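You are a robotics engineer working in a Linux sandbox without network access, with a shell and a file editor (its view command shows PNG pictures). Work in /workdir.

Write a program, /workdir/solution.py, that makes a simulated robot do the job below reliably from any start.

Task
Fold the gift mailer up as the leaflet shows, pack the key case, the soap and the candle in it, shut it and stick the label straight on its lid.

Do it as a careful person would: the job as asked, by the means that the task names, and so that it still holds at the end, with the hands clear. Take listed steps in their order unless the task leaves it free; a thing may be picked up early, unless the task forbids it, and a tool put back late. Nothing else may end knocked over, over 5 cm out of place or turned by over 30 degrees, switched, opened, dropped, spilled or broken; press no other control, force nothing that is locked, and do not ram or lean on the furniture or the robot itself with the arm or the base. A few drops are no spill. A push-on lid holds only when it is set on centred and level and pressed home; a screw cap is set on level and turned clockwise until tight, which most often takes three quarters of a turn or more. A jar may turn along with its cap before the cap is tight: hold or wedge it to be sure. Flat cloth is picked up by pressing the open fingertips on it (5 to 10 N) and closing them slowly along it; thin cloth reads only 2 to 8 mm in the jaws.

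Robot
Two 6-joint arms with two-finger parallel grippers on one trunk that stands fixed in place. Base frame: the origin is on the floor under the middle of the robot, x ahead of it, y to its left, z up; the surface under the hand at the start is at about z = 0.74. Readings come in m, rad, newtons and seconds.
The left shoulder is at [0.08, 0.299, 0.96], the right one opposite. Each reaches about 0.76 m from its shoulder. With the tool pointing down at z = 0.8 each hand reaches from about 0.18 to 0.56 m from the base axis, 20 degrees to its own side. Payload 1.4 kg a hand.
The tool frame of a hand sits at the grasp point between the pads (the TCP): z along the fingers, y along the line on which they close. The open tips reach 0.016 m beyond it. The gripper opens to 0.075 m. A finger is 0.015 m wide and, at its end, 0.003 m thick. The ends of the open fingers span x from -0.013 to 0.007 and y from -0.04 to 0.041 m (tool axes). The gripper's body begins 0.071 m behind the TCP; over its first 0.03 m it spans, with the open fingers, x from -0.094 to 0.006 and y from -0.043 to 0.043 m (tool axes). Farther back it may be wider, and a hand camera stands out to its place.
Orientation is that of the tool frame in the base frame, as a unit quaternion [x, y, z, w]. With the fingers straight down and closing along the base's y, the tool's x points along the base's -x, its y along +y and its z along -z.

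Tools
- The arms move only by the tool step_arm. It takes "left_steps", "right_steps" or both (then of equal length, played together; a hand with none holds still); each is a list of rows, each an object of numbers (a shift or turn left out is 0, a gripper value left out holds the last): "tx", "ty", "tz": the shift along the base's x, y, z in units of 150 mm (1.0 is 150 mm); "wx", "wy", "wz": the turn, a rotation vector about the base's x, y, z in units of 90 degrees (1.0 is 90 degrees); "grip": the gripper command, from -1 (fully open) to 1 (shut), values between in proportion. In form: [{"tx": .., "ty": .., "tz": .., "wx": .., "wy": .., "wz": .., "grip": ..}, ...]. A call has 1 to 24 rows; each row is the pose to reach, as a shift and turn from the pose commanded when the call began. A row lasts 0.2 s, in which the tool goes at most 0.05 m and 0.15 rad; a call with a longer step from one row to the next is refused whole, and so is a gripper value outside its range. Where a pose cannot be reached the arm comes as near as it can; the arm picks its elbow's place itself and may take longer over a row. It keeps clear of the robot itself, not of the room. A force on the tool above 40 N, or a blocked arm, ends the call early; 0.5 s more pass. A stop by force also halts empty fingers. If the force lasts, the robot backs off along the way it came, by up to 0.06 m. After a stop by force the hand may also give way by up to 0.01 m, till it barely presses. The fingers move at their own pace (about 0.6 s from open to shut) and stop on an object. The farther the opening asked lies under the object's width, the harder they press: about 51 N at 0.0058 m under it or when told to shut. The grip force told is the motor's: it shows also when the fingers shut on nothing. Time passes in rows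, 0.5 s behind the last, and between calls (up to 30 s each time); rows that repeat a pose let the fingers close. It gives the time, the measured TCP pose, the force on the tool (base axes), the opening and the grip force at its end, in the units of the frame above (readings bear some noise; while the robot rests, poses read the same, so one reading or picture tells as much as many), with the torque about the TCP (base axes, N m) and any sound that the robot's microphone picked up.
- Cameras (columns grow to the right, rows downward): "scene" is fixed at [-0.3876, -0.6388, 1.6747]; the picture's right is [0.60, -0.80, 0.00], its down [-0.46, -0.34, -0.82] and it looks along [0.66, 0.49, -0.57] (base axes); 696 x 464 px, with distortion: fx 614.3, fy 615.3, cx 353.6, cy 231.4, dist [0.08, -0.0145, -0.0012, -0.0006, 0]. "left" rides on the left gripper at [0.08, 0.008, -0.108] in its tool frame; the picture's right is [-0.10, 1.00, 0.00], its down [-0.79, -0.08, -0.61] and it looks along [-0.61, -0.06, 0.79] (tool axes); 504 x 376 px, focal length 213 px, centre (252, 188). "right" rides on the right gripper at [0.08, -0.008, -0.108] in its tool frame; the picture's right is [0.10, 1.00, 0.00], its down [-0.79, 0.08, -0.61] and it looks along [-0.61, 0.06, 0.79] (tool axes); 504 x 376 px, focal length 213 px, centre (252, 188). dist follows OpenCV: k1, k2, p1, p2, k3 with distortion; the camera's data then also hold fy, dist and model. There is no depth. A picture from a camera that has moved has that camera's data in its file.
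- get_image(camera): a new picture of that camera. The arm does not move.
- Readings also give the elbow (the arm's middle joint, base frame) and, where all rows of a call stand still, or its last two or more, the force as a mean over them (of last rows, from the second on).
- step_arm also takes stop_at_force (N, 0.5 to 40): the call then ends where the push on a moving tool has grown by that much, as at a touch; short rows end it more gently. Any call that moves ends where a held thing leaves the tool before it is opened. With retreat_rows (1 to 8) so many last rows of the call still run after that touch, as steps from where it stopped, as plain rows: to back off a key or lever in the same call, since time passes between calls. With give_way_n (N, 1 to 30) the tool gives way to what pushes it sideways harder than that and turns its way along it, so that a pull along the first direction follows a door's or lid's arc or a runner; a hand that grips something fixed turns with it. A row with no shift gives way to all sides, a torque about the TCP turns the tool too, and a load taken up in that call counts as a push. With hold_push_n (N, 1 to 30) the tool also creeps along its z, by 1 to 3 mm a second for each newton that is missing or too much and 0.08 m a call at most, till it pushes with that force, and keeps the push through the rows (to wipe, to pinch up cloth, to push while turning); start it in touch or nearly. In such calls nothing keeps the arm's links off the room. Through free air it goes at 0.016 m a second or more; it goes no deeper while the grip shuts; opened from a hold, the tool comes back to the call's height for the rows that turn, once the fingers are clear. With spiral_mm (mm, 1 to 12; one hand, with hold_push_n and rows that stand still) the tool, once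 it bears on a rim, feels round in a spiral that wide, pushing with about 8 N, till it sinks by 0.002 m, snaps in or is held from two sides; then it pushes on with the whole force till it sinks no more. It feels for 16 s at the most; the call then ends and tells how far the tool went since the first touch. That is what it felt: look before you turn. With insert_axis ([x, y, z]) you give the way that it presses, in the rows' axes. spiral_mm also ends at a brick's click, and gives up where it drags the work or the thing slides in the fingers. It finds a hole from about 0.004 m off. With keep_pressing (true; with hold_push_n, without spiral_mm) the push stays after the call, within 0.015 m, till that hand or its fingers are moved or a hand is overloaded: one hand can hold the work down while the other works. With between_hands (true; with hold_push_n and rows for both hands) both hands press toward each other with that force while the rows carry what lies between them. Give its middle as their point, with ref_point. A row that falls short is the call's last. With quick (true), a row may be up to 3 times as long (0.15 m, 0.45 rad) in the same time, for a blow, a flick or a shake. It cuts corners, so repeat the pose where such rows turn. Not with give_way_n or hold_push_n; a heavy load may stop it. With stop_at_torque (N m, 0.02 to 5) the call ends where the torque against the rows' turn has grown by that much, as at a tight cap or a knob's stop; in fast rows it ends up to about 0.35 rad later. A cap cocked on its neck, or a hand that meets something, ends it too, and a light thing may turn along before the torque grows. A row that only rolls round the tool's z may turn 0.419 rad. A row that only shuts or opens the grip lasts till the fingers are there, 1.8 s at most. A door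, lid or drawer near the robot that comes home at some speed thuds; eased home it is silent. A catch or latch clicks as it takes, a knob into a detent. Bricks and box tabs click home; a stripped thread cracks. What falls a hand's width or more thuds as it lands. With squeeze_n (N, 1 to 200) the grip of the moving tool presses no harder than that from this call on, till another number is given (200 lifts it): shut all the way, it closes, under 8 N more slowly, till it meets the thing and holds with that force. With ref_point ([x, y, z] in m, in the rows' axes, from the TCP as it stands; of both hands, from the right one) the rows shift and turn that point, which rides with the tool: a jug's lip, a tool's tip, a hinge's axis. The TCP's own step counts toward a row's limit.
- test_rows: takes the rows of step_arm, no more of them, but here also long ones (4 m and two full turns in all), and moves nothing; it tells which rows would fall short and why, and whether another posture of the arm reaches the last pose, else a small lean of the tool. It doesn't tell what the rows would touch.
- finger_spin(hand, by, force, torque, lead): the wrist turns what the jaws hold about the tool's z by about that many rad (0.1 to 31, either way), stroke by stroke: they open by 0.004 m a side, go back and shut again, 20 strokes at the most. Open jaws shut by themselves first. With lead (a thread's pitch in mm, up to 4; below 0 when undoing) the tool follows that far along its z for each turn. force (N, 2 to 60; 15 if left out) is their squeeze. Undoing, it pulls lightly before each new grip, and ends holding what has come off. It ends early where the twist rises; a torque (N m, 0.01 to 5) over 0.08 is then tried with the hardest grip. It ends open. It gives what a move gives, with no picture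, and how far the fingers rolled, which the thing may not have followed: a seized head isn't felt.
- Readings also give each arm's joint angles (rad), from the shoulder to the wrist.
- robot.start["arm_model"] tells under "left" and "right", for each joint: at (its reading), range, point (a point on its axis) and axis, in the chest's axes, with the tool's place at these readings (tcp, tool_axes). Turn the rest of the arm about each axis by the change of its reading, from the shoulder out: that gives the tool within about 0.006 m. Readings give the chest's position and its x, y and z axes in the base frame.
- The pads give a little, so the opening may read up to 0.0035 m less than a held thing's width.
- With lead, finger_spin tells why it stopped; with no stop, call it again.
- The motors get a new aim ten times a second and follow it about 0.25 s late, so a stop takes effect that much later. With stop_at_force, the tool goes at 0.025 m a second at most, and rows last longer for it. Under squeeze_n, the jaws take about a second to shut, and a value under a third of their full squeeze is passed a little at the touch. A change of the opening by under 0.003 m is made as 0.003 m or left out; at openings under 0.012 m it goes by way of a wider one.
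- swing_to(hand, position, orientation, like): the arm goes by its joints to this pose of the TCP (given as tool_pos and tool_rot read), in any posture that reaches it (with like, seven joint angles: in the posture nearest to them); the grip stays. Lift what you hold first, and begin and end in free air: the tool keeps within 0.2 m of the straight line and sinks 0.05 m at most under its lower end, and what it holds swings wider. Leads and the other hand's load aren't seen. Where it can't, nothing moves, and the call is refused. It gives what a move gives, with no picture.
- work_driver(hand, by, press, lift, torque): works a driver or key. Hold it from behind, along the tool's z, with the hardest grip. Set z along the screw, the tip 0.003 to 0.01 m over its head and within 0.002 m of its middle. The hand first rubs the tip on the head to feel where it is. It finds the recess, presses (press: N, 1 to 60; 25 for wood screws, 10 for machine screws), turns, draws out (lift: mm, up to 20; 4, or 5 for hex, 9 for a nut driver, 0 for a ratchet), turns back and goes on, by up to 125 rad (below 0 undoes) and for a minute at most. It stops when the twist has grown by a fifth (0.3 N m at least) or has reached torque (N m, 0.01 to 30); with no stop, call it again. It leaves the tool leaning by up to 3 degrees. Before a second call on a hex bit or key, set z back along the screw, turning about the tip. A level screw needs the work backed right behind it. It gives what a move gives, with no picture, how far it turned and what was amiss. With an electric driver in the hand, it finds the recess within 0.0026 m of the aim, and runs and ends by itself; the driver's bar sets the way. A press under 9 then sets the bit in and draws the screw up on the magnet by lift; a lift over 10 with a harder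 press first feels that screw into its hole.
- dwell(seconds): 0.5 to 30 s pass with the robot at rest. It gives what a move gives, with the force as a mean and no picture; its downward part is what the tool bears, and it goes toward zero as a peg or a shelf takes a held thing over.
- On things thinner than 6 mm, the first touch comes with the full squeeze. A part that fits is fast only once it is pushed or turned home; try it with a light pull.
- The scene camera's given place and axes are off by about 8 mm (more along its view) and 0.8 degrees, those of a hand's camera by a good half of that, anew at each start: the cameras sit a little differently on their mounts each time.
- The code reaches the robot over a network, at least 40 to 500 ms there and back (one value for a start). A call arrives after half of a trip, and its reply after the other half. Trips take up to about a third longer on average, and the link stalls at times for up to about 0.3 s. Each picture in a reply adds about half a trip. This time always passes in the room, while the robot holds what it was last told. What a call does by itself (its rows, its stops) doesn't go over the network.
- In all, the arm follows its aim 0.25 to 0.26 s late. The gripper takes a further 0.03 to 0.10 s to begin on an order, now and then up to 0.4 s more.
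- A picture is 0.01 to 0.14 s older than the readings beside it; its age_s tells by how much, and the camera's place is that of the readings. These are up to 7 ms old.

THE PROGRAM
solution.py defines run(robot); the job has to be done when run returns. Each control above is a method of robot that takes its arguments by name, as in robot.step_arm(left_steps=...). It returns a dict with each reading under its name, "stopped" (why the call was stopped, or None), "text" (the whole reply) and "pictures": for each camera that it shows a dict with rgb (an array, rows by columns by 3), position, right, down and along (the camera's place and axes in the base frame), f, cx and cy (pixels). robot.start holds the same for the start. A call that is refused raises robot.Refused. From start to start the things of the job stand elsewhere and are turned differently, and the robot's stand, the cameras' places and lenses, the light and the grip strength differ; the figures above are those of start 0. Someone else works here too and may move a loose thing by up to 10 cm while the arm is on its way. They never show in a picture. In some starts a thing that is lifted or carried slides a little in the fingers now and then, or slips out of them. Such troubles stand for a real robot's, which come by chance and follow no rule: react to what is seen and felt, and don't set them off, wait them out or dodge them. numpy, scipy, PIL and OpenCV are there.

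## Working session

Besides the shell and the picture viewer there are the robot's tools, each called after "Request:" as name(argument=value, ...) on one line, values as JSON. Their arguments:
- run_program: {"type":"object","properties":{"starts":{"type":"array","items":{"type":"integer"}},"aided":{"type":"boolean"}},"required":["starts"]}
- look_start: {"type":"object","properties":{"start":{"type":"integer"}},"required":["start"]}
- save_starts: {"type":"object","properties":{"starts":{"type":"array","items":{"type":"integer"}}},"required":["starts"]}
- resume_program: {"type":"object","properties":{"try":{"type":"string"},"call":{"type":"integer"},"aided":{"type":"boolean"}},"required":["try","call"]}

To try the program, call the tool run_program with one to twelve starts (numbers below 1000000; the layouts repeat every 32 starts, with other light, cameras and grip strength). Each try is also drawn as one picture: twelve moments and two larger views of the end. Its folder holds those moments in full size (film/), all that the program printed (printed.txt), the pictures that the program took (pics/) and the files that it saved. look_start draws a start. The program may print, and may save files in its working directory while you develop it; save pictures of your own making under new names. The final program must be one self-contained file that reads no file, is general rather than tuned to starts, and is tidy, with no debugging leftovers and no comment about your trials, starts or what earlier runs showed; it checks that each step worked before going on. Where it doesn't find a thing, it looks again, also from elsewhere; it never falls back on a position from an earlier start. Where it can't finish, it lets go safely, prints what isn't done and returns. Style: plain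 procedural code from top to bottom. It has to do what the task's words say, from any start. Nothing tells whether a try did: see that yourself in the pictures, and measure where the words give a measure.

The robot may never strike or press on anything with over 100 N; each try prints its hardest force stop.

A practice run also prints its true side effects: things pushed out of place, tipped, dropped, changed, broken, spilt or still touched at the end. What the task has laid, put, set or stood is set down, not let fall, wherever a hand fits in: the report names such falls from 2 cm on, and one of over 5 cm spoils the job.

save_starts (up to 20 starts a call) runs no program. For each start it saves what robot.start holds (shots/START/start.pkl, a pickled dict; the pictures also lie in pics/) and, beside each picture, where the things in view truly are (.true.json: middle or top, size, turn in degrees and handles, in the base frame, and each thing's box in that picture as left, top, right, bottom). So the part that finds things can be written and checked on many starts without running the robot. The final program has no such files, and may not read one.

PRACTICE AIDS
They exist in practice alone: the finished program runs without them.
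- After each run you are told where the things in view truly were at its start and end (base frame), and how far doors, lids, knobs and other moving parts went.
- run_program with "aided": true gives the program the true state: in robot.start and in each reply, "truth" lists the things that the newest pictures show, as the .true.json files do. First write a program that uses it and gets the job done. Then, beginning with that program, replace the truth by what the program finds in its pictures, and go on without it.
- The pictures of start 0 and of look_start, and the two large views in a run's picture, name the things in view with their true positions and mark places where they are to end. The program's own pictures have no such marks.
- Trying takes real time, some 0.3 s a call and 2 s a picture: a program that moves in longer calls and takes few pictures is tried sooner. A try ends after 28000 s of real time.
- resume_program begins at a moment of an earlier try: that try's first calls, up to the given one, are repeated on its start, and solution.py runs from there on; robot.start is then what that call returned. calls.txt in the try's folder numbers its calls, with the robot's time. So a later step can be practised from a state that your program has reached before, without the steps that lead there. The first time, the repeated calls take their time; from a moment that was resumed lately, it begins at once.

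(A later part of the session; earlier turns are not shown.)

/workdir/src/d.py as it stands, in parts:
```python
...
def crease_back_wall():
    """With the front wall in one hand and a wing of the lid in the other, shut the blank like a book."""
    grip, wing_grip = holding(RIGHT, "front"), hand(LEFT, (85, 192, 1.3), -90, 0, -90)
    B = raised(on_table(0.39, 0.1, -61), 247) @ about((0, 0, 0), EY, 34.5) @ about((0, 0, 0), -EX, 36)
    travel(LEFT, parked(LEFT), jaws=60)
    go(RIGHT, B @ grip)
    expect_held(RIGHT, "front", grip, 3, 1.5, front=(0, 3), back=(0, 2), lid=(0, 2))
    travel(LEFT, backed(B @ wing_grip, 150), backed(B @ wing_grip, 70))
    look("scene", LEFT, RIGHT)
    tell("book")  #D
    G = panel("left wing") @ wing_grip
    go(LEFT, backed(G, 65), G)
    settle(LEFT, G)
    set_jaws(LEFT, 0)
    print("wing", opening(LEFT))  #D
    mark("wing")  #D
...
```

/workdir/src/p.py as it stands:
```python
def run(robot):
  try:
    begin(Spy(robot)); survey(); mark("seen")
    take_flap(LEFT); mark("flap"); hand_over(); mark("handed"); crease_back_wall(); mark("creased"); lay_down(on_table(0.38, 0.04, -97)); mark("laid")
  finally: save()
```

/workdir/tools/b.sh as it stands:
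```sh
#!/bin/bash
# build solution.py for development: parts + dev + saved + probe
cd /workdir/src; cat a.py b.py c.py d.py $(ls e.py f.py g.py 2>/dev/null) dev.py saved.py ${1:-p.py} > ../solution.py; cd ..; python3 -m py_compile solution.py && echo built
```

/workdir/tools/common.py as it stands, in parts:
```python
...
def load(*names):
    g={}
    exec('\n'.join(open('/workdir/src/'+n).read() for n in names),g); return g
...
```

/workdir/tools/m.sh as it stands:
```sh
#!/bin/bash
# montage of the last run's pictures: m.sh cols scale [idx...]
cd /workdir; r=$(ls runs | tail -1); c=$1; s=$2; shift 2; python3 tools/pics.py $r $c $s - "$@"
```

```bash
cd /workdir; cat tools/body.py tools/dry.py tools/pics.py tools/common.py tools/opt.py tools/layouts.py; sed -i 's/backed(B @ wing_grip, 150)/backed(B @ wing_grip, 110)/' src/d.py; sed -i 's/on_table(0.38, 0.04, -97)/on_table(0.39, 0.04, -97)/' src/p.py; tools/b.sh; python3 tools/dry.py
```

```text
import sys; sys.path.insert(0,'/workdir/tools')
from common import *
from scipy.spatial import ConvexHull, cKDTree
G=load('a.py','b.py','c.py'); globals().update({k:v for k,v in G.items() if not k.startswith('__')}); ik=inverse
def boxp(x,y,z): return np.array([(a,b,c) for a in x for b in y for c in z],float)
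def cyl(a,b,r,n=12):
    a,b=np.array(a,float),np.array(b,float);d=(b-a)/np.linalg.norm(b-a);u=np.cross(d,[.3,.5,.8]);u/=np.linalg.norm(u);v=np.cross(d,u)
    return np.array([p+r*(np.cos(t)*u+np.sin(t)*v) for p in(a,b) for t in np.arange(n)*2*np.pi/n])
def hand_parts(opening):
    o=opening*500;P={}
    sec=[(16,-5,6,2.5,2.5),(3.5,-19,7,3,4),(-18,-36,6.5,4,10),(-32,-60,6,5,16),(-42,-94,6,6,19),(-58,-94,6,8,22)]
    for s in(1,-1):
        for i,(a,b) in enumerate(zip(sec,sec[1:])):
            P[f'finger{s}_{i}']=np.array([p for z,x0,x1,t0,t1 in(a,b) for p in((x0,s*o,z),(x1,s*o,z),(x0,s*(o+t0),z),(x1,s*(o+t1),z))])
    P['rail']=boxp((-94,6),(-43,43),(-58,-90));P['motor']=cyl((-44,0,-90),(-44,0,-145),29)
    P['wrist']=cyl((-44,0,-145),(-44,0,-195),30)
    P['stalk']=cyl((-20,0,-120),(85,0,-121),6);P['camera']=boxp((76,100),(-16,16),(-104,-130))
    return {k:v/1000 for k,v in P.items()}
def arm_parts(hand,T,opening):
    P={k:apply(T,v) for k,v in hand_parts(opening).items()}
    q=ik(hand,T)
    if q is not None:
        _,J,A=forward(hand,q);w=apply(T,[-0.044,0,-0.1663])
        a5=A[4]*-hand;P['j5']=cyl(w+a5*0.03,w+a5*0.09,0.033);P['j4']=cyl(J[3]-A[3]*0.035,J[3]+A[3]*0.035,0.032);P['l4']=cyl(J[3],w+a5*0.05,0.024)
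        up=np.cross(J[3]-J[2],A[3]);P['fore']=cyl(J[2]+(J[3]-J[2])*0.2+0.045*up/np.linalg.norm(up),J[3],0.03);P['upper']=cyl(J[1],J[2],0.034)
    return P
def draw(im,p,C,parts,col=(0,255,255),sc=1):
    for v in parts.values():
        if (apply(inv(C),v)[:,2]<0.02).any(): continue
        uv=G['project'](p,C,v)*sc+(sc-1)/2
        cv2.polylines(im,[cv2.convexHull((uv*8).astype(np.int32))],True,col,1,cv2.LINE_AA,3)
def surface(v,step):
    H=ConvexHull(v,qhull_options='QJ');out=[]
    for a,b,c in v[H.simplices]:
        n=int(max(np.linalg.norm(b-a),np.linalg.norm(c-a))/step)+1
        i,j=np.meshgrid(np.arange(n+1),np.arange(n+1));k=i+j<=n
        out.append(a+np.outer(i[k]/n,b-a)+np.outer(j[k]/n,c-a))
    out=np.vstack(out);return out[np.unique(np.round(out/step*1.3).astype(int),axis=0,return_index=True)[1]]
_c={};TILT=[np.eye(4)]
def cloud(hand,T,opening):
    key=round(opening,3)
    if key not in _c:
        _c[key]={}
        for k,v in hand_parts(opening).items():
            n={'finger1':'f+','finger-1':'f-'}.get(k.split('_')[0],k)
            if k.endswith('_0'): n='tip'+n[1]
            _c[key][n]=np.vstack([_c[key].get(n,np.zeros((0,3))),surface(v,0.0015 if k.endswith('_0') else 0.003 if n[0]=='f' else 0.006)])
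    out={k:apply(T,v) for k,v in _c[key].items()}
    for k,v in arm_parts(hand,T,opening).items():
        if k in('j5','j4','l4','fore'):
            a,b=v[:12],v[12:];out[k]=np.vstack([a+(b-a)*t for t in np.linspace(0,1,int(np.linalg.norm(b[0]-a[0])/0.01)+2)]+[a*0.5+a.mean(0)*0.5,b*0.5+b.mean(0)*0.5])
    return out
def poly_dist(xy,poly):
    a=np.array(poly)/1000;d=np.roll(a,-1,0)-a;r=xy[:,None]-a
    t=np.clip((r*d).sum(2)/(d*d).sum(1),0,1);D=np.linalg.norm(r-t[...,None]*d,axis=2).min(1)
    return np.where((d[:,0]*r[...,1]-d[:,1]*r[...,0]>=0).all(1),0,D)
def vs_box(cl,folds,limit=8):
    B=box();out={}
    names=np.concatenate([[k]*len(v) for k,v in cl.items()]);pts=np.vstack(list(cl.values()))
    for n,T in G['panel_poses'](folds).items():
        v=apply(inv(B@T),pts);k=np.abs(v[:,2]-0.0014)<limit/1000+0.002
        if not k.any(): continue
        d=np.hypot(poly_dist(v[k,:2],G['PANELS'][n][2]),np.maximum(0,np.abs(v[k,2]-0.0014)-0.0013))*1000
        for part in set(names[k][d<limit]): out[f'{part}/{n}']=round(float(d[names[k]==part].min()),0)
    for k,v in cl.items():
        z=(v[:,2].min()-0.74)*1000
        if z<limit and not k.startswith('tip') and not(k[0]=='f' and k[1] in'+-' and z>2): out[k+'/table']=round(z)
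    return out
def vs_hand(a,b):
    nb=np.concatenate([[k]*len(v) for k,v in b.items()]);t=cKDTree(np.vstack(list(b.values())));best=(999,'')
    for k,v in a.items():
        d,i=t.query(v,distance_upper_bound=0.08)
        if d.min()*1000<best[0]: best=(round(d.min()*1000),k+'/'+nb[i[d.argmin()]])
    return best
def reach(hand,T):
    q=ik(hand,T)
    if q is None: return 'UNREACH'
    m=np.minimum(q-G['Q_LOW'],G['Q_HIGH']-q);w=apply(T,[-0.044,0,-0.1663])
    return ('' if m.min()>0.12 else f'J{m.argmin()+1}:{m.min():.2f} ')+('' if q[2]>0.45 else f'straight{q[2]:.2f} ')+('' if w[0]>0.215 else f'wrist x={w[0]:.3f}')
def setbox(B): belief['x'][:48]=0; expect_box(B,1,1,False)
def rep(tag,folds,*hs,limit=6):
    cl=[cloud(s,T,o/1000) for s,T,o in hs];out=f'{tag}:'
    for (s,T,o),c in zip(hs,cl): out+=f' {NAME[s][0].upper()}[{reach(s,T)} '+' '.join(f'{k}={d:.0f}' for k,d in sorted(vs_box(c,folds,limit).items()))+']'
    if len(cl)==2: out+=' gap %s %s'%vs_hand(*cl)
    print(out)
def sk(folds,*hs,views=((0,-89),(-90,0),(180,0)),S=1.1,w=520,h=400,c=None):
    B=box();ims=[];c=B[:3,3]+[0,0,0.1] if c is None else c
    for az,el in views:
        f=np.array([np.cos(np.radians(el))*np.cos(np.radians(az)),np.cos(np.radians(el))*np.sin(np.radians(az)),np.sin(np.radians(el))]);r=unit(np.cross(f,[0,0,1]));d=np.cross(f,r)
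        U=lambda v:(np.c_[(v-c)@r,(v-c)@d]*1000*S+[w/2,h/2]);items=[]
        for n,T in panel_poses(folds).items():
            v=apply(B@T,np.c_[np.array(PANELS[n][2])/1000,np.full(len(PANELS[n][2]),0.0014)]);items.append((v,(190,190,90)))
        for s,T,o in hs: items+=[(k,(150,150,255) if s<0 else (150,230,150)) for k in arm_parts(s,T,o/1000).values()]
        im=np.full((h,w,3),255,'u1')
        if el==0: y=int(U(np.array([[0,0,.74]]))[0,1]);cv2.line(im,(0,y),(w,y),(0,120,200))
        for v,col in sorted(items,key=lambda k:-(k[0]@f).mean()):
            H=cv2.convexHull((U(v)*8).astype(np.int32));o=im.copy();cv2.fillPoly(o,[H],col,cv2.LINE_AA,3);im=cv2.addWeighted(o,.6,im,.4,0);cv2.polylines(im,[H],True,(60,60,60),1,cv2.LINE_AA,3)
        ims.append(im)
    return ims
def lowest(s,T,o=0): return min(v[:,2].min() for k,v in arm_parts(s,T,o/1000).items())*1000-740
import sys; sys.path.insert(0,'/workdir/tools')
import body, numpy as np, inspect, io, contextlib, pickle
from scipy.spatial.transform import Rotation as Rot
g={};exec(compile(open('/workdir/solution.py').read(),'solution.py','exec'),g);S=g['state'];out=[]
def now():
    r={'stopped':None,'text':'','truth':[],'time':0}
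    for s,T in S['aim'].items():
        h=g['NAME'][s];r.update({h+'_tool_pos':T[:3,3],h+'_tool_rot':Rot.from_matrix(T[:3,:3]).as_quat(),h+'_opening':max(S['jaws'][s]/1000,0.002),h+'_wrist_force':np.zeros(3)})
    return r
def line(): return [f.lineno for f in inspect.stack() if f.filename=='solution.py' and f.function not in('play','move','go','travel','set_jaws','settle','feel_down')][0]
def play(paths,**o):
    for s,p in paths.items():
        sl=[body.slack(s,T) for T,_ in p];k=int(np.argmin(sl))
        if sl[k]<0.08: out.append(f'line {line()} {s} slack {sl[k]:.2f} row {k+1}/{len(p)} {body.reach(s,p[k][0])}')
        for A,B in zip([S['aim'][s]]+[k[0] for k in p],[k[0] for k in p]):
            d,a=g['distance'](A,B)
            if d>0.05 or a>0.15: out.append(f'line {line()} LONG ROW {d:.3f} {a:.2f}');break
    n=len(next(iter(paths.values())));best=(999,)
    for i in sorted({*range(0,n,3),n-1}):
        T={s:paths[s][i] if s in paths else (S['aim'][s],S['jaws'][s]) for s in(-1,1)}
        if np.linalg.norm(T[-1][0][:3,3]-T[1][0][:3,3])<0.33: best=min(best,body.vs_hand(*[body.cloud(s,g['true_tool'](s,g['inverse'](s,T[s][0])),round(T[s][1]/1000,2)) for s in T]))
    if best[0]<25: out.append(f'line {line()} hands {best}')
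    for s,p in paths.items(): S['aim'][s],S['jaws'][s]=p[-1]
    S['now']=now()
class R:
    start=None;Refused=None
    def dwell(s,**k): return now()
    def swing_to(s,**k): return now()
g.update(play=play,Spy=lambda r:r)
for n in 'picture fit_box fit_blank save look tell ang brief align'.split(): g[n]=lambda *a,**k:True
r0=g['restore']
def restore(robot): r0(robot); S['now']=now()
def begin(robot):
    S['robot']=robot;S['aim']={s:g['parked'](s) for s in(-1,1)};S['now']=now()
def survey(): g['expect_box'](g['on_table'](*map(float,sys.argv[1:4] or (.353,.012,-91))),1,1)
g.update(restore=restore,begin=begin,survey=survey)
try:
    with contextlib.redirect_stdout(io.StringIO()): g['run'](R())
except Exception as e:
    import traceback;out.append('line %s %r'%([f.lineno for f in traceback.extract_tb(e.__traceback__) if f.filename=='solution.py' and f.name not in('play','move','go','travel','command_for','<listcomp>')][-1],e))
src=open('/workdir/solution.py').read().split('\n')
for o in out: print(o,'   |',src[int(o.split()[1])-1].strip()[:90])
print('dry done')
import sys,pickle,cv2,glob
sys.path.insert(0,'/workdir/tools')
from mont import mont
# usage: pics.py RUN cols scale [crop x0,y0,x1,y1|-] idx...   (idx into the run's pictures, or cN = call number; none = all)
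L,M,n0=pickle.load(open(glob.glob(f'/workdir/runs/{sys.argv[1]}*')[0]+'/log.pkl','rb'));cols=int(sys.argv[2]);sc=float(sys.argv[3]);crop=sys.argv[4]
ims=[];by={}
for i,e in enumerate(L):
    if e[0]=='get_image':
        im=cv2.convertScaleAbs(e[1]['pictures'][e[2]]['rgb'][...,::-1],alpha=1.3).copy();x0=y0=0
        if crop!='-': x0,y0,x1,y1=map(int,crop.split(','));im=im[y0:y1,x0:x1]
        elif e[2]=='scene' and len([k for k in L if k[2] in('left','right')]): x0,y0=96,44;im=im[44:420,96:600]
        im=cv2.resize(im,None,fx=sc,fy=sc,interpolation=cv2.INTER_CUBIC if sc>1 else cv2.INTER_AREA)
        if e[3] and e[3][0]:
            for p,f,fr in zip(*e[3][0][:3]): cv2.circle(im,(int((p[0]-x0+.5)*8*sc-4),int((p[1]-y0+.5)*8*sc-4)),6,(0,255,0) if f else (0,0,255) if fr else (255,0,255),-1,cv2.LINE_AA,3)
        cv2.putText(im,f'{len(ims)}:{n0+i+1} {e[2][0]}'+(' %.2f'%e[3][1] if e[3] else ''),(3,12),0,0.45,(0,255,255),1);by['c%d'%(n0+i+1)]=im;ims.append(im)
print(len(ims),'pictures')
if sys.argv[5:]: ims=[by[k] if k[0]=='c' else ims[int(k)] for k in sys.argv[5:]]
cv2.imwrite('/workdir/tmp/m.png',mont(ims,cols))
import sys,pickle,json,glob,os
sys.path.insert(0,'/workdir/tools')
from mont import mont
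def load(*names):
    g={}
    exec('\n'.join(open('/workdir/src/'+n).read() for n in names),g); return g
import numpy as np
np.set_printoptions(precision=2,suppress=True,linewidth=170)
CEN={'':(0,0),' inside':(0,4),' back wall':(0,86),' front wall':(0,-86),' lid':(0,170.3),' tuck flap':(0,251)}
for s,n in((-1,' left'),(1,' right')):
    CEN.update({n+' back ear':(107.6*s,84.6),n+' front ear':(107.6*s,-84.6),n+' inner wall':(197.85*s,0),n+' lid wing':(102.2*s,170),n+' outer wall':(122.9*s,0),n+' wall top':(160.9*s,0)})
def true_flat(things):
    A=[];B=[]
    for t in things:
        k=t['name'][11:]
        if t['name'].startswith('gift mailer') and k in CEN: A.append(np.array(CEN[k])/1000);B.append(t.get('centre',t.get('top'))[:2])
    A=np.array(A);B=np.array(B);a=A-A.mean(0);b=B-B.mean(0)
    y=np.arctan2((a[:,0]*b[:,1]-a[:,1]*b[:,0]).sum(),(a*b).sum())
    R=np.array([[np.cos(y),-np.sin(y),0],[np.sin(y),np.cos(y),0],[0,0,1]]);M=np.eye(4);M[:3,:3]=R;M[:2,3]=B.mean(0)-R[:2,:2]@A.mean(0);M[2,3]=0.74
    return M
def start_truth(s): return json.load(open(f'/workdir/shots/{s}/pics/000_scene.true.json'))['things']
import cv2
def scatter(x,y,c=None,w=270,h=140,line=False,title=''):
    im=np.full((h,w,3),255,'u1');x=np.array(x,float);y=np.array(y,float)
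    x0,x1,y0,y1=x.min(),x.max()+1e-9,y.min(),y.max()+1e-9
    X=lambda v:int(40+(v-x0)/(x1-x0)*(w-48));Y=lambda v:int(h-16-(v-y0)/(y1-y0)*(h-24))
    if x0<0<x1: cv2.line(im,(X(0),0),(X(0),h),(200,200,200))
    if y0<0<y1: cv2.line(im,(0,Y(0)),(w,Y(0)),(200,200,200))
    col={'r':(0,0,255),'b':(255,0,0),'g':(0,160,0),'k':(0,0,0)}
    for i in range(len(x)): cv2.circle(im,(X(x[i]),Y(y[i])),2,col[c[i]] if c else (0,0,0),-1)
    for t,p in((f'{y1:.2f}',(0,12)),(f'{y0:.2f}',(0,h-16)),(f'{x0:.2f}',(36,h-3)),(f'{x1:.2f}',(w-40,h-3)),(title,(w//2-30,h-3))): cv2.putText(im,t,p,0,0.35,(0,0,0))
    cv2.rectangle(im,(0,0),(w-1,h-1),(128,128,128));return im
import numpy as np
def cem(f,x0,sd,n=60,it=40,seed=0):
    rng=np.random.default_rng(seed);m=np.array(x0,float);C=np.diag(np.square(sd));best=(f(m),m)
    for k in range(it):
        X=rng.multivariate_normal(m,C,n);v=np.array([f(x) for x in X]);i=np.argsort(-v)[:n//5]
        if v[i[0]]>best[0]: best=(v[i[0]],X[i[0]])
        D=X[i]-m;C=0.7*C+0.3*D.T@D/len(i);m=X[i].mean(0)
    return best
import sys; sys.path.insert(0,'/workdir/tools')
from common import *
g=load('kin.py','calib.py');ims=[]
def rect(t,c=None):
    a=np.radians(t['yaw']);R=np.array([[np.cos(a),-np.sin(a)],[np.sin(a),np.cos(a)]]);s=np.array(t['size'][:2])/2
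    return np.array(t.get('centre'))[:2]+(np.array([(1,1),(-1,1),(-1,-1),(1,-1)])*s)@R.T
for s in range(32):
    th={}
    for f in glob.glob(f'/workdir/shots/{s}/pics/*.true.json'):
        for t in json.load(open(f))['things']: th[t['name']]=t
    M=true_flat(th.values());im=np.full((200,280,3),255,'u1');U=lambda p:np.round(np.c_[140-(p[:,1]-0.03)*250,200-p[:,0]*250]).astype(np.int32)
    cv2.fillPoly(im,[U(g['BLANK']@M[:2,:2].T+M[:2,3])],(170,170,60))
    for n,c in(('key case',(0,0,160)),('soap',(0,180,0)),('candle',(0,180,220)),('label',(90,90,90))):
        if n in th: cv2.fillPoly(im,[U(rect(th[n]))],c)
    for y in(.3,-.3): cv2.circle(im,tuple(map(int,U(np.array([[.06,y]]))[0])),int(.49*250),(200,200,200))
    cv2.line(im,(0,150),(280,150),(0,0,255));cv2.rectangle(im,(0,0),(279,199),(0,0,0))
    cv2.putText(im,f'{s}: {M[0,3]:.2f} {M[1,3]:.2f} {np.degrees(np.arctan2(M[1,0],M[0,0])):.0f}',(3,14),0,0.5,(0,0,0));ims.append(im)
cv2.imwrite('/workdir/tmp/m.png',mont(ims,6))
built
line 815 -1 slack 0.06 row 3/3 J4:0.06     | go(LEFT, backed(shut(95), 75))
line 819 -1 slack 0.07 row 1/11 J4:0.07     | travel(LEFT, parked(LEFT))
dry done
```

Request:
run_program(starts=[9], aided=true)

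```text
start 9: the program ran to its end; ended at 150 s after 81 calls; force stops 0; side effects: gift box front is still touched; picture: runs/038_start9/film.png
truly, at the start (base frame, m): gift mailer middle [0.353, 0.012, 0.741], turned -91.0 degrees; key case middle [0.653, 0.314, 0.748], turned 112.0 degrees; gift mailer inside top [0.357, 0.012, 0.743], turned -91.0 degrees; soap middle [0.425, 0.365, 0.748], turned 13.0 degrees; candle middle [0.485, 0.252, 0.749], turned -59.0 degrees; label middle [0.29, -0.354, 0.815], turned -105.0 degrees; label feeder middle [0.327, -0.364, 0.777], turned -105.0 degrees; gift mailer left inner wall middle [0.359, 0.21, 0.741], turned to -0.0 degrees (shut 90.0, open 0.0); gift mailer left wall top middle [0.358, 0.173, 0.741], turned to -0.0 degrees (shut 90.0, open 0.0); gift mailer left outer wall middle [0.357, 0.135, 0.741], turned to -0.0 degrees (shut 90.0, open 0.0); gift mailer left front ear middle [0.272, 0.122, 0.741], turned to -0.0 degrees (shut 90.0, open 0.0); gift mailer left back ear middle [0.441, 0.118, 0.741], turned to 0.0 degrees (shut 90.0, open 0.0); gift mailer front wall middle [0.268, 0.014, 0.741], turned to 0.0 degrees (shut 90.0, open 0.0); gift mailer left lid wing middle [0.526, 0.11, 0.741], turned to 0.0 degrees (shut 90.0, open 0.0); gift mailer back wall middle [0.44, 0.01, 0.741], turned to -0.0 degrees (shut 90.0, open 0.0); gift mailer right inner wall middle [0.348, -0.186, 0.741], turned to -0.0 degrees (shut 90.0, open 0.0)
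truly, at the end (base frame, m): gift mailer middle [0.393, 0.049, 0.742], turned -96.0 degrees; key case middle [0.653, 0.314, 0.748], turned 112.0 degrees; gift mailer inside top [0.397, 0.048, 0.744], turned -96.0 degrees; soap middle [0.425, 0.365, 0.748], turned 13.0 degrees; candle middle [0.487, 0.252, 0.749], turned -60.0 degrees; label middle [0.29, -0.354, 0.815], turned -105.0 degrees; gift mailer right front ear middle [0.33, -0.053, 0.774], turned to 1.3 degrees (shut 90.0, open 0.0); gift mailer front wall middle [0.34, 0.054, 0.776], turned to 87.7 degrees (shut 90.0, open 0.0); gift mailer right outer wall middle [0.38, -0.074, 0.742], turned to 0.9 degrees (shut 90.0, open 0.0); gift mailer right wall top middle [0.376, -0.111, 0.742], turned to 0.2 degrees (shut 90.0, open 0.0); gift mailer right back ear middle [0.445, -0.065, 0.772], turned to -1.3 degrees (shut 90.0, open 0.0); gift mailer back wall middle [0.457, 0.042, 0.775], turned to 68.3 degrees (shut 90.0, open 0.0); gift mailer right inner wall middle [0.372, -0.148, 0.742], turned to 0.1 degrees (shut 90.0, open 0.0); gift mailer right lid wing middle [0.47, -0.063, 0.853], turned to 1.2 degrees (shut 90.0, open 0.0); gift mailer lid middle [0.481, 0.038, 0.855], turned to 7.8 degrees (shut 90.0, open 0.0); gift mailer left front ear middle [0.352, 0.161, 0.776], turned to -0.0 degrees (shut 90.0, open 0.0)
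truly, parts that move: gift mailer left inner wall turns from 90 (shut) to 0 (open) degrees: -0 at the start, -2.7 to 12.3 on the way, -1.5 at the end; gift mailer left wall top turns from 90 (shut) to 0 (open) degrees: -0 at the start, -2.5 to 12 on the way, -1.5 at the end; gift mailer left outer wall turns from 90 (shut) to 0 (open) degrees: -0 at the start, -0.9 to 12.8 on the way, -0.5 at the end; gift mailer left front ear turns from 90 (shut) to 0 (open) degrees: -0 at the start, -0 to -0 on the way, -0 at the end; gift mailer left back ear turns from 90 (shut) to 0 (open) degrees: 0 at the start, -6.4 to 0 on the way, -1.2 at the end; gift mailer front wall turns from 90 (shut) to 0 (open) degrees: 0 at the start, -1.9 to 87.7 on the way, 87.7 at the end; gift mailer left lid wing turns from 90 (shut) to 0 (open) degrees: 0 at the start, 0 to 3.4 on the way, 1.4 at the end; gift mailer back wall turns from 90 (shut) to 0 (open) degrees: -0 at the start, -0 to 102.5 on the way, 68.3 at the end
solution.py:881: UserWarning: Optimal rotation is not uniquely or poorly defined for the given sets of vectors.
  R = Rotation.align_vectors(B - B.mean(0), A - A.mean(0))[0].as_matrix()
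[np.True_, np.True_, np.True_, np.True_, np.True_, np.True_, np.True_]
survey [0 0 -0|0 -0 -0] 
MARK seen 17
flap 2.0
MARK flap 31
NOFIT 35
lifted [-1 -4 -3|0 -0 -0] 
wall 2.6
NOFIT 42
handed [-0 -4 -2|0 -0 -0] 
MARK handed 43
NOFIT 48
NOFIT 49
book [-2 -2 -4|0 -0 0] 
wing 2.0
MARK wing 54
<9 26 24 3> (-86 131 124|9 0 -6) 
<3 102 15 1> (-86 -12 129|5 -3 -2) 
<1 102? 14 1> (-85 -59 89|4 -2 -1) 
<4 102? 18 2> (-87 -74 69|5 -3 0) 
<3 102? 18 3> <-0 87 8 0> NOFIT 67
creased [-2 -3 -4|0 -0 0] li=8/4
MARK creased 70
laid [-1 -5 1|0 0 0] fr=88 ba=68 li=8
MARK laid 81
```

```bash
cd /workdir; ls runs | tail -1; cat runs/$(ls runs | tail -1)/printed.txt | cut -c1-400
```

```text
038_start9
solution.py:881: UserWarning: Optimal rotation is not uniquely or poorly defined for the given sets of vectors.
  R = Rotation.align_vectors(B - B.mean(0), A - A.mean(0))[0].as_matrix()
[np.True_, np.True_, np.True_, np.True_, np.True_, np.True_, np.True_]
survey [0 0 -0|0 -0 -0] 
MARK seen 17
flap 2.0
MARK flap 31
NOFIT 35
lifted [-1 -4 -3|0 -0 -0] 
wall 2.6
NOFIT 42
handed [-0 -4 -2|0 -0 -0] 
MARK handed 43
NOFIT 48
NOFIT 49
book [-2 -2 -4|0 -0 0] 
wing 2.0
MARK wing 54
<9 26 24 3> (-86 131 124|9 0 -6) 
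<3 102 15 1> (-86 -12 129|5 -3 -2) 
<1 102? 14 1> (-85 -59 89|4 -2 -1) 
<4 102? 18 2> (-87 -74 69|5 -3 0) 
<3 102? 18 3> <-0 87 8 0> NOFIT 67
creased [-2 -3 -4|0 -0 0] li=8/4
MARK creased 70
laid [-1 -5 1|0 0 0] fr=88 ba=68 li=8
MARK laid 81
```

View /workdir/runs/038_start9/film.png

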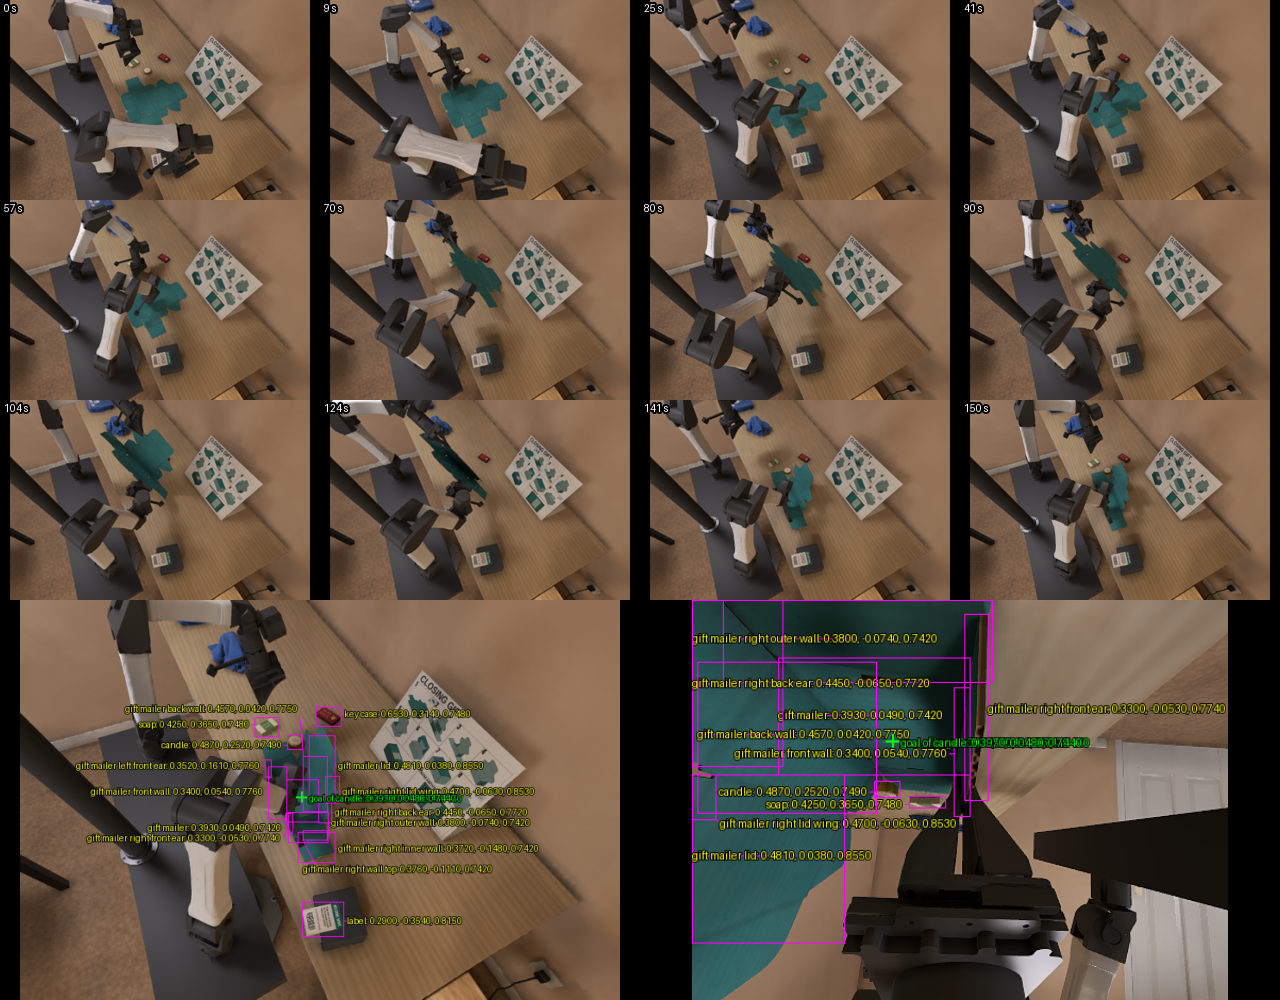

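```bash
cd /workdir; tools/m.sh 4 0.8 c35 c36 c42 c43 c48 c49 c50 c61 c67 c68 c79 c80 2>&1 | tail -1; cat runs/038_start9/calls.txt | cut -c1-100 | sed -n '30,81p' | awk '{print $1,$2,$3,$4,$5}' | tr '\n' ';'; ls -la --time-style=full-iso runs/038_start9 | head -12
```

```text
KeyError: 'c36'
30 65.8 s step_arm ;31 67.0 s dwell ;32 69.7 s step_arm ;33 73.2 s step_arm ;34 73.3 s get_image ;35 73.8 s get_image ;36 75.2 s step_arm ;37 76.1 s step_arm ;38 77.4 s step_arm ;39 78.5 s step_arm ;40 79.6 s step_arm ;41 79.8 s get_image ;42 80.2 s get_image ;43 81.5 s dwell ;44 84.6 s step_arm ;45 86.3 s step_arm ;46 89.4 s step_arm ;47 89.6 s get_image ;48 90.0 s get_image ;49 90.3 s get_image ;50 91.9 s step_arm ;51 92.8 s step_arm ;52 93.7 s step_arm ;53 95.0 s step_arm ;54 96.2 s dwell ;55 99.9 s step_arm ;56 103.6 s step_arm ;57 105.7 s step_arm ;58 107.1 s step_arm ;59 108.0 s step_arm ;60 108.8 s step_arm ;61 109.0 s get_image ;62 123.8 s dwell ;63 127.7 s step_arm ;64 129.0 s step_arm ;65 130.3 s step_arm ;66 130.5 s get_image ;67 130.9 s get_image ;68 131.2 s get_image ;69 134.0 s step_arm ;70 135.2 s dwell ;71 137.3 s step_arm ;72 140.7 s step_arm ;73 141.6 s step_arm ;74 142.5 s step_arm ;75 143.4 s step_arm ;76 144.3 s step_arm ;77 145.2 s step_arm ;78 147.5 s step_arm ;79 147.7 s get_image ;80 148.2 s get_image ;81 149.7 s dwell ;total 18024
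drwxr-xr-x  4 agent agent     4096 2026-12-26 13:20:36.628915461 +0000 .
drwxr-xr-x 41 agent agent     4096 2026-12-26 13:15:10.548930105 +0000 ..
-rw-r--r--  1 agent agent     1551 1970-01-01 00:00:00.000000000 +0000 calls.txt
drwxr-xr-x  2 agent agent     4096 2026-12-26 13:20:36.616915462 +0000 film
-rw-r--r--  1 agent agent  1528035 1970-01-01 00:00:00.000000000 +0000 film.png
-rw-r--r--  1 agent agent 16832267 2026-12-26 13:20:00.792917071 +0000 log.pkl
drwxr-xr-x  2 agent agent     4096 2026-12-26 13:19:57.781087985 +0000 pics
-rw-r--r--  1 agent agent      753 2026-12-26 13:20:00.768917072 +0000 printed.txt
-rw-r--r--  1 agent agent    61616 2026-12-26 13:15:10.557385098 +0000 solution.py
```

```bash
cd /workdir; tools/m.sh 4 0.75 c34 c35 c41 c42 c47 c48 c49 c61 c66 c67 c68 c80 2>&1 | tail -1; python3 - <<'E'
import pickle
L,M,n0=pickle.load(open('/workdir/runs/038_start9/log.pkl','rb'))
for i in range(53,70):
    t={k['name'][12:]:k for k in L[i][1].get('truth',[])}
    print(i+1,L[i][0],{n:t[n].get('now') for n in('front wall','back wall','lid','left lid wing','tuck flap') if n in t}, t.get('',{}).get('centre'))
E
```

```text
22 pictures
54 dwell {'front wall': -1.9, 'back wall': -0.0, 'lid': 0.8, 'left lid wing': 0.2, 'tuck flap': 0.6} [0.29, -0.354, 0.815]
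55 step_arm {'front wall': 9.4, 'back wall': 26.5, 'lid': 23.5, 'left lid wing': 3.0, 'tuck flap': 0.6} [0.29, -0.354, 0.815]
56 step_arm {'front wall': 2.8, 'back wall': 102.5, 'lid': 15.1, 'left lid wing': 1.4, 'tuck flap': 0.6} [0.29, -0.354, 0.815]
57 step_arm {'front wall': 1.4, 'lid': 14.3, 'left lid wing': 1.3, 'tuck flap': 0.6} [0.29, -0.354, 0.815]
58 step_arm {'front wall': 3.7, 'lid': 17.5, 'left lid wing': 1.8, 'tuck flap': 0.6} [0.29, -0.354, 0.815]
59 step_arm {'front wall': 3.4, 'lid': 17.9, 'left lid wing': 2.8, 'tuck flap': 0.6} [0.29, -0.354, 0.815]
60 step_arm {'front wall': 3.4, 'lid': 17.7, 'left lid wing': 3.4, 'tuck flap': 0.6} [0.29, -0.354, 0.815]
61 get_image {'front wall': 3.4, 'lid': 17.7, 'left lid wing': 3.4, 'tuck flap': 0.6} [0.29, -0.354, 0.815]
62 dwell {'front wall': 3.4, 'lid': 17.4, 'left lid wing': 3.3, 'tuck flap': 0.6} [0.29, -0.354, 0.815]
63 step_arm {'front wall': -0.1, 'back wall': 86.8, 'lid': 7.6, 'left lid wing': 0.5, 'tuck flap': 0.6} [0.29, -0.354, 0.815]
64 step_arm {'front wall': -0.8, 'back wall': 78.9, 'lid': 7.6, 'left lid wing': 0.5, 'tuck flap': 0.6} [0.29, -0.354, 0.815]
65 step_arm {'front wall': -1.2, 'left lid wing': 1.4} [0.29, -0.354, 0.815]
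66 get_image {'front wall': -1.2, 'left lid wing': 1.4} [0.29, -0.354, 0.815]
67 get_image {'front wall': -1.2, 'lid': 7.8, 'left lid wing': 1.4} [0.29, -0.354, 0.815]
68 get_image {'front wall': -1.2, 'lid': 7.8, 'left lid wing': 1.4} [0.29, -0.354, 0.815]
69 step_arm {'front wall': -1.2, 'back wall': 73.9, 'lid': 7.8} [0.29, -0.354, 0.815]
70 dwell {'front wall': -1.2, 'back wall': 73.9, 'lid': 7.8} [0.29, -0.354, 0.815]
```

View /workdir/tmp/m.png

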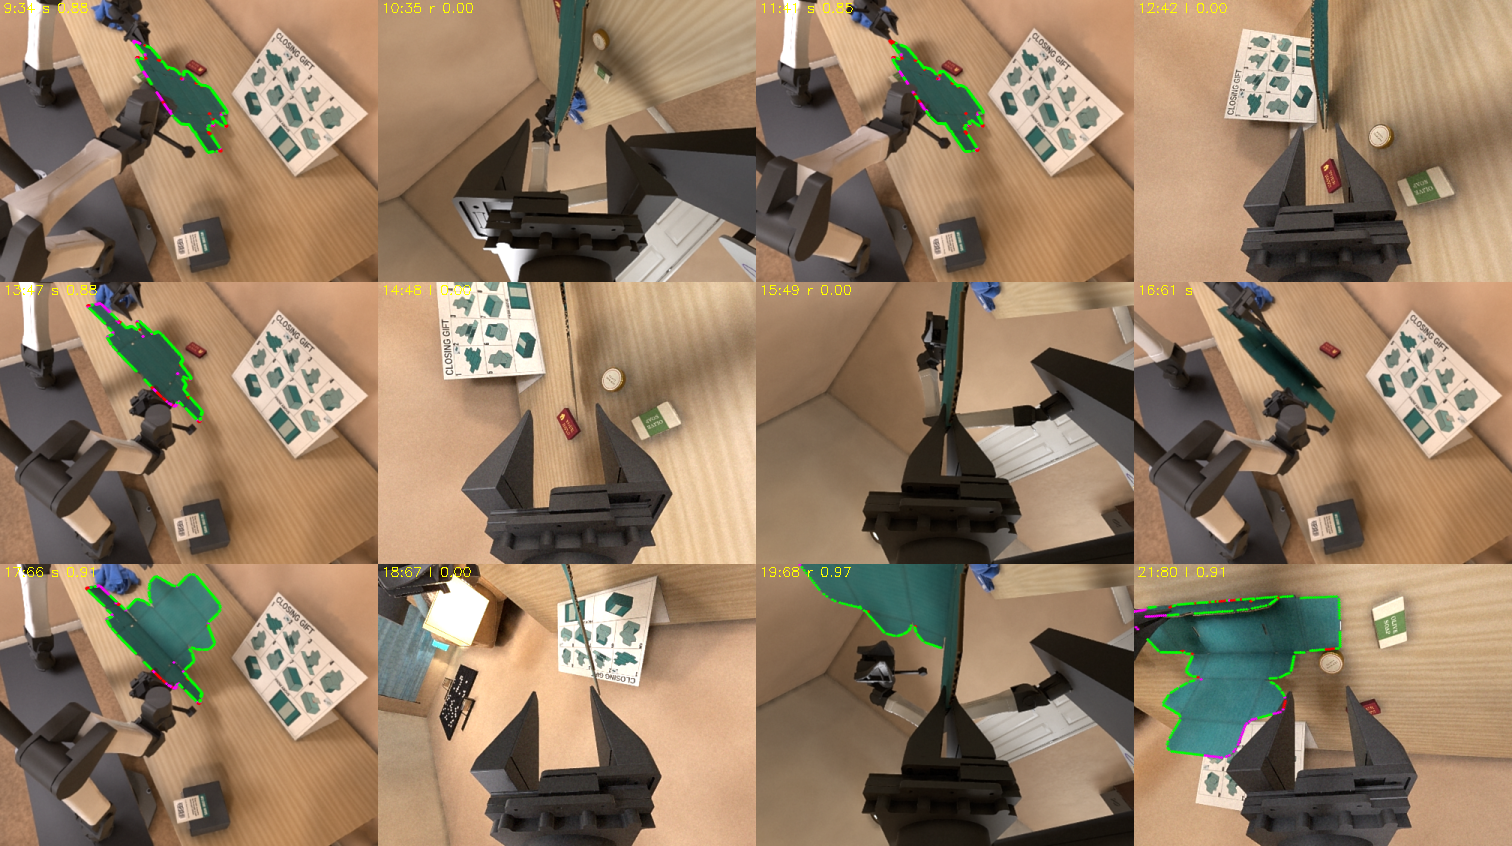

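```bash
cd /workdir; cat > tmp/t.py <<'E'
import sys; sys.path.insert(0,'/workdir/tools')
from common import *
from scipy.optimize import least_squares
g=load('a.py','b.py','c.py','dev.py');np.set_printoptions(precision=1)
L,M,n0=pickle.load(open('/workdir/runs/038_start9/log.pkl','rb'))
for i in (53,54,55,56,57,59,61,62,63,68):
    t={k['name']:k for k in L[i][1].get('truth',[])}
    seen=[n for n in g['TN'] if 'gift mailer'+g['TN'][n] in t]
    F={n:t['gift mailer'+g['TN'][n]].get('now',0) for n in seen}
    best=[]
    for b in np.arange(0,181,1.):
        P=g['panel_poses']({**F,'back':b})
        A=np.array([g['apply'](P[n],[g['TC'][n][0]/1000,g['TC'][n][1]/1000,0.0013]) for n in seen]);B=np.array([t['gift mailer'+g['TN'][n]]['centre'] for n in seen])
        R,r=g['Rotation'].align_vectors(B-B.mean(0),A-A.mean(0));best.append((round(r*1000,1),b))
    print(i+1,min(best),F.get('back'),[g['ab'](n) for n in seen])
print(t['gift mailer lid'])
E
python3 tmp/t.py
```

```text
54 (np.float64(1.4), np.float64(0.0)) -0.0 ['ba', 'fr', 'ba', 'li', 'tu', 'lbe', 'lfe', 'lw', 'rfe', 'ro', 'rt']
55 (np.float64(1.9), np.float64(27.0)) 26.5 ['ba', 'fr', 'ba', 'li', 'tu', 'lbe', 'lfe', 'lw', 'rfe', 'ro', 'rt']
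56 (np.float64(1.5), np.float64(103.0)) 102.5 ['ba', 'fr', 'ba', 'li', 'tu', 'lbe', 'lw', 'lo', 'lt', 'rfe', 'ro']
57 (np.float64(2.0), np.float64(129.0)) None ['ba', 'fr', 'li', 'tu', 'lbe', 'lfe', 'lw', 'lo', 'lt', 'rfe', 'rw']
58 (np.float64(1.4), np.float64(136.0)) None ['ba', 'fr', 'li', 'tu', 'lbe', 'lfe', 'lw', 'lo', 'lt', 'rfe', 'rw']
60 (np.float64(1.8), np.float64(139.0)) None ['ba', 'fr', 'li', 'tu', 'lbe', 'lfe', 'lw', 'lo', 'lt', 'rfe', 'rw']
62 (np.float64(1.4), np.float64(139.0)) None ['ba', 'fr', 'li', 'tu', 'lbe', 'lfe', 'lw', 'lo', 'lt', 'rfe', 'rw']
63 (np.float64(1.7), np.float64(87.0)) 86.8 ['ba', 'fr', 'ba', 'li', 'tu', 'lbe', 'lw', 'lo', 'rfe', 'ro', 'rt']
64 (np.float64(1.4), np.float64(79.0)) 78.9 ['ba', 'fr', 'ba', 'li', 'tu', 'lbe', 'lw', 'lo', 'rfe', 'ro', 'rt']
69 (np.float64(2.0), np.float64(74.0)) 73.9 ['ba', 'fr', 'ba', 'li', 'lbe', 'lfe', 'li', 'lo', 'rbe', 'rfe', 'ri', 'rw', 'ro', 'rt']
{'name': 'gift mailer lid', 'centre': [0.508, 0.146, 1.02], 'moves': 'turns', 'axis': [0.4, -0.71, -0.57], 'pivot': [0.467, 0.146, 0.991], 'now': 7.8, 'shut_open': [90.0, 0.0]}
```

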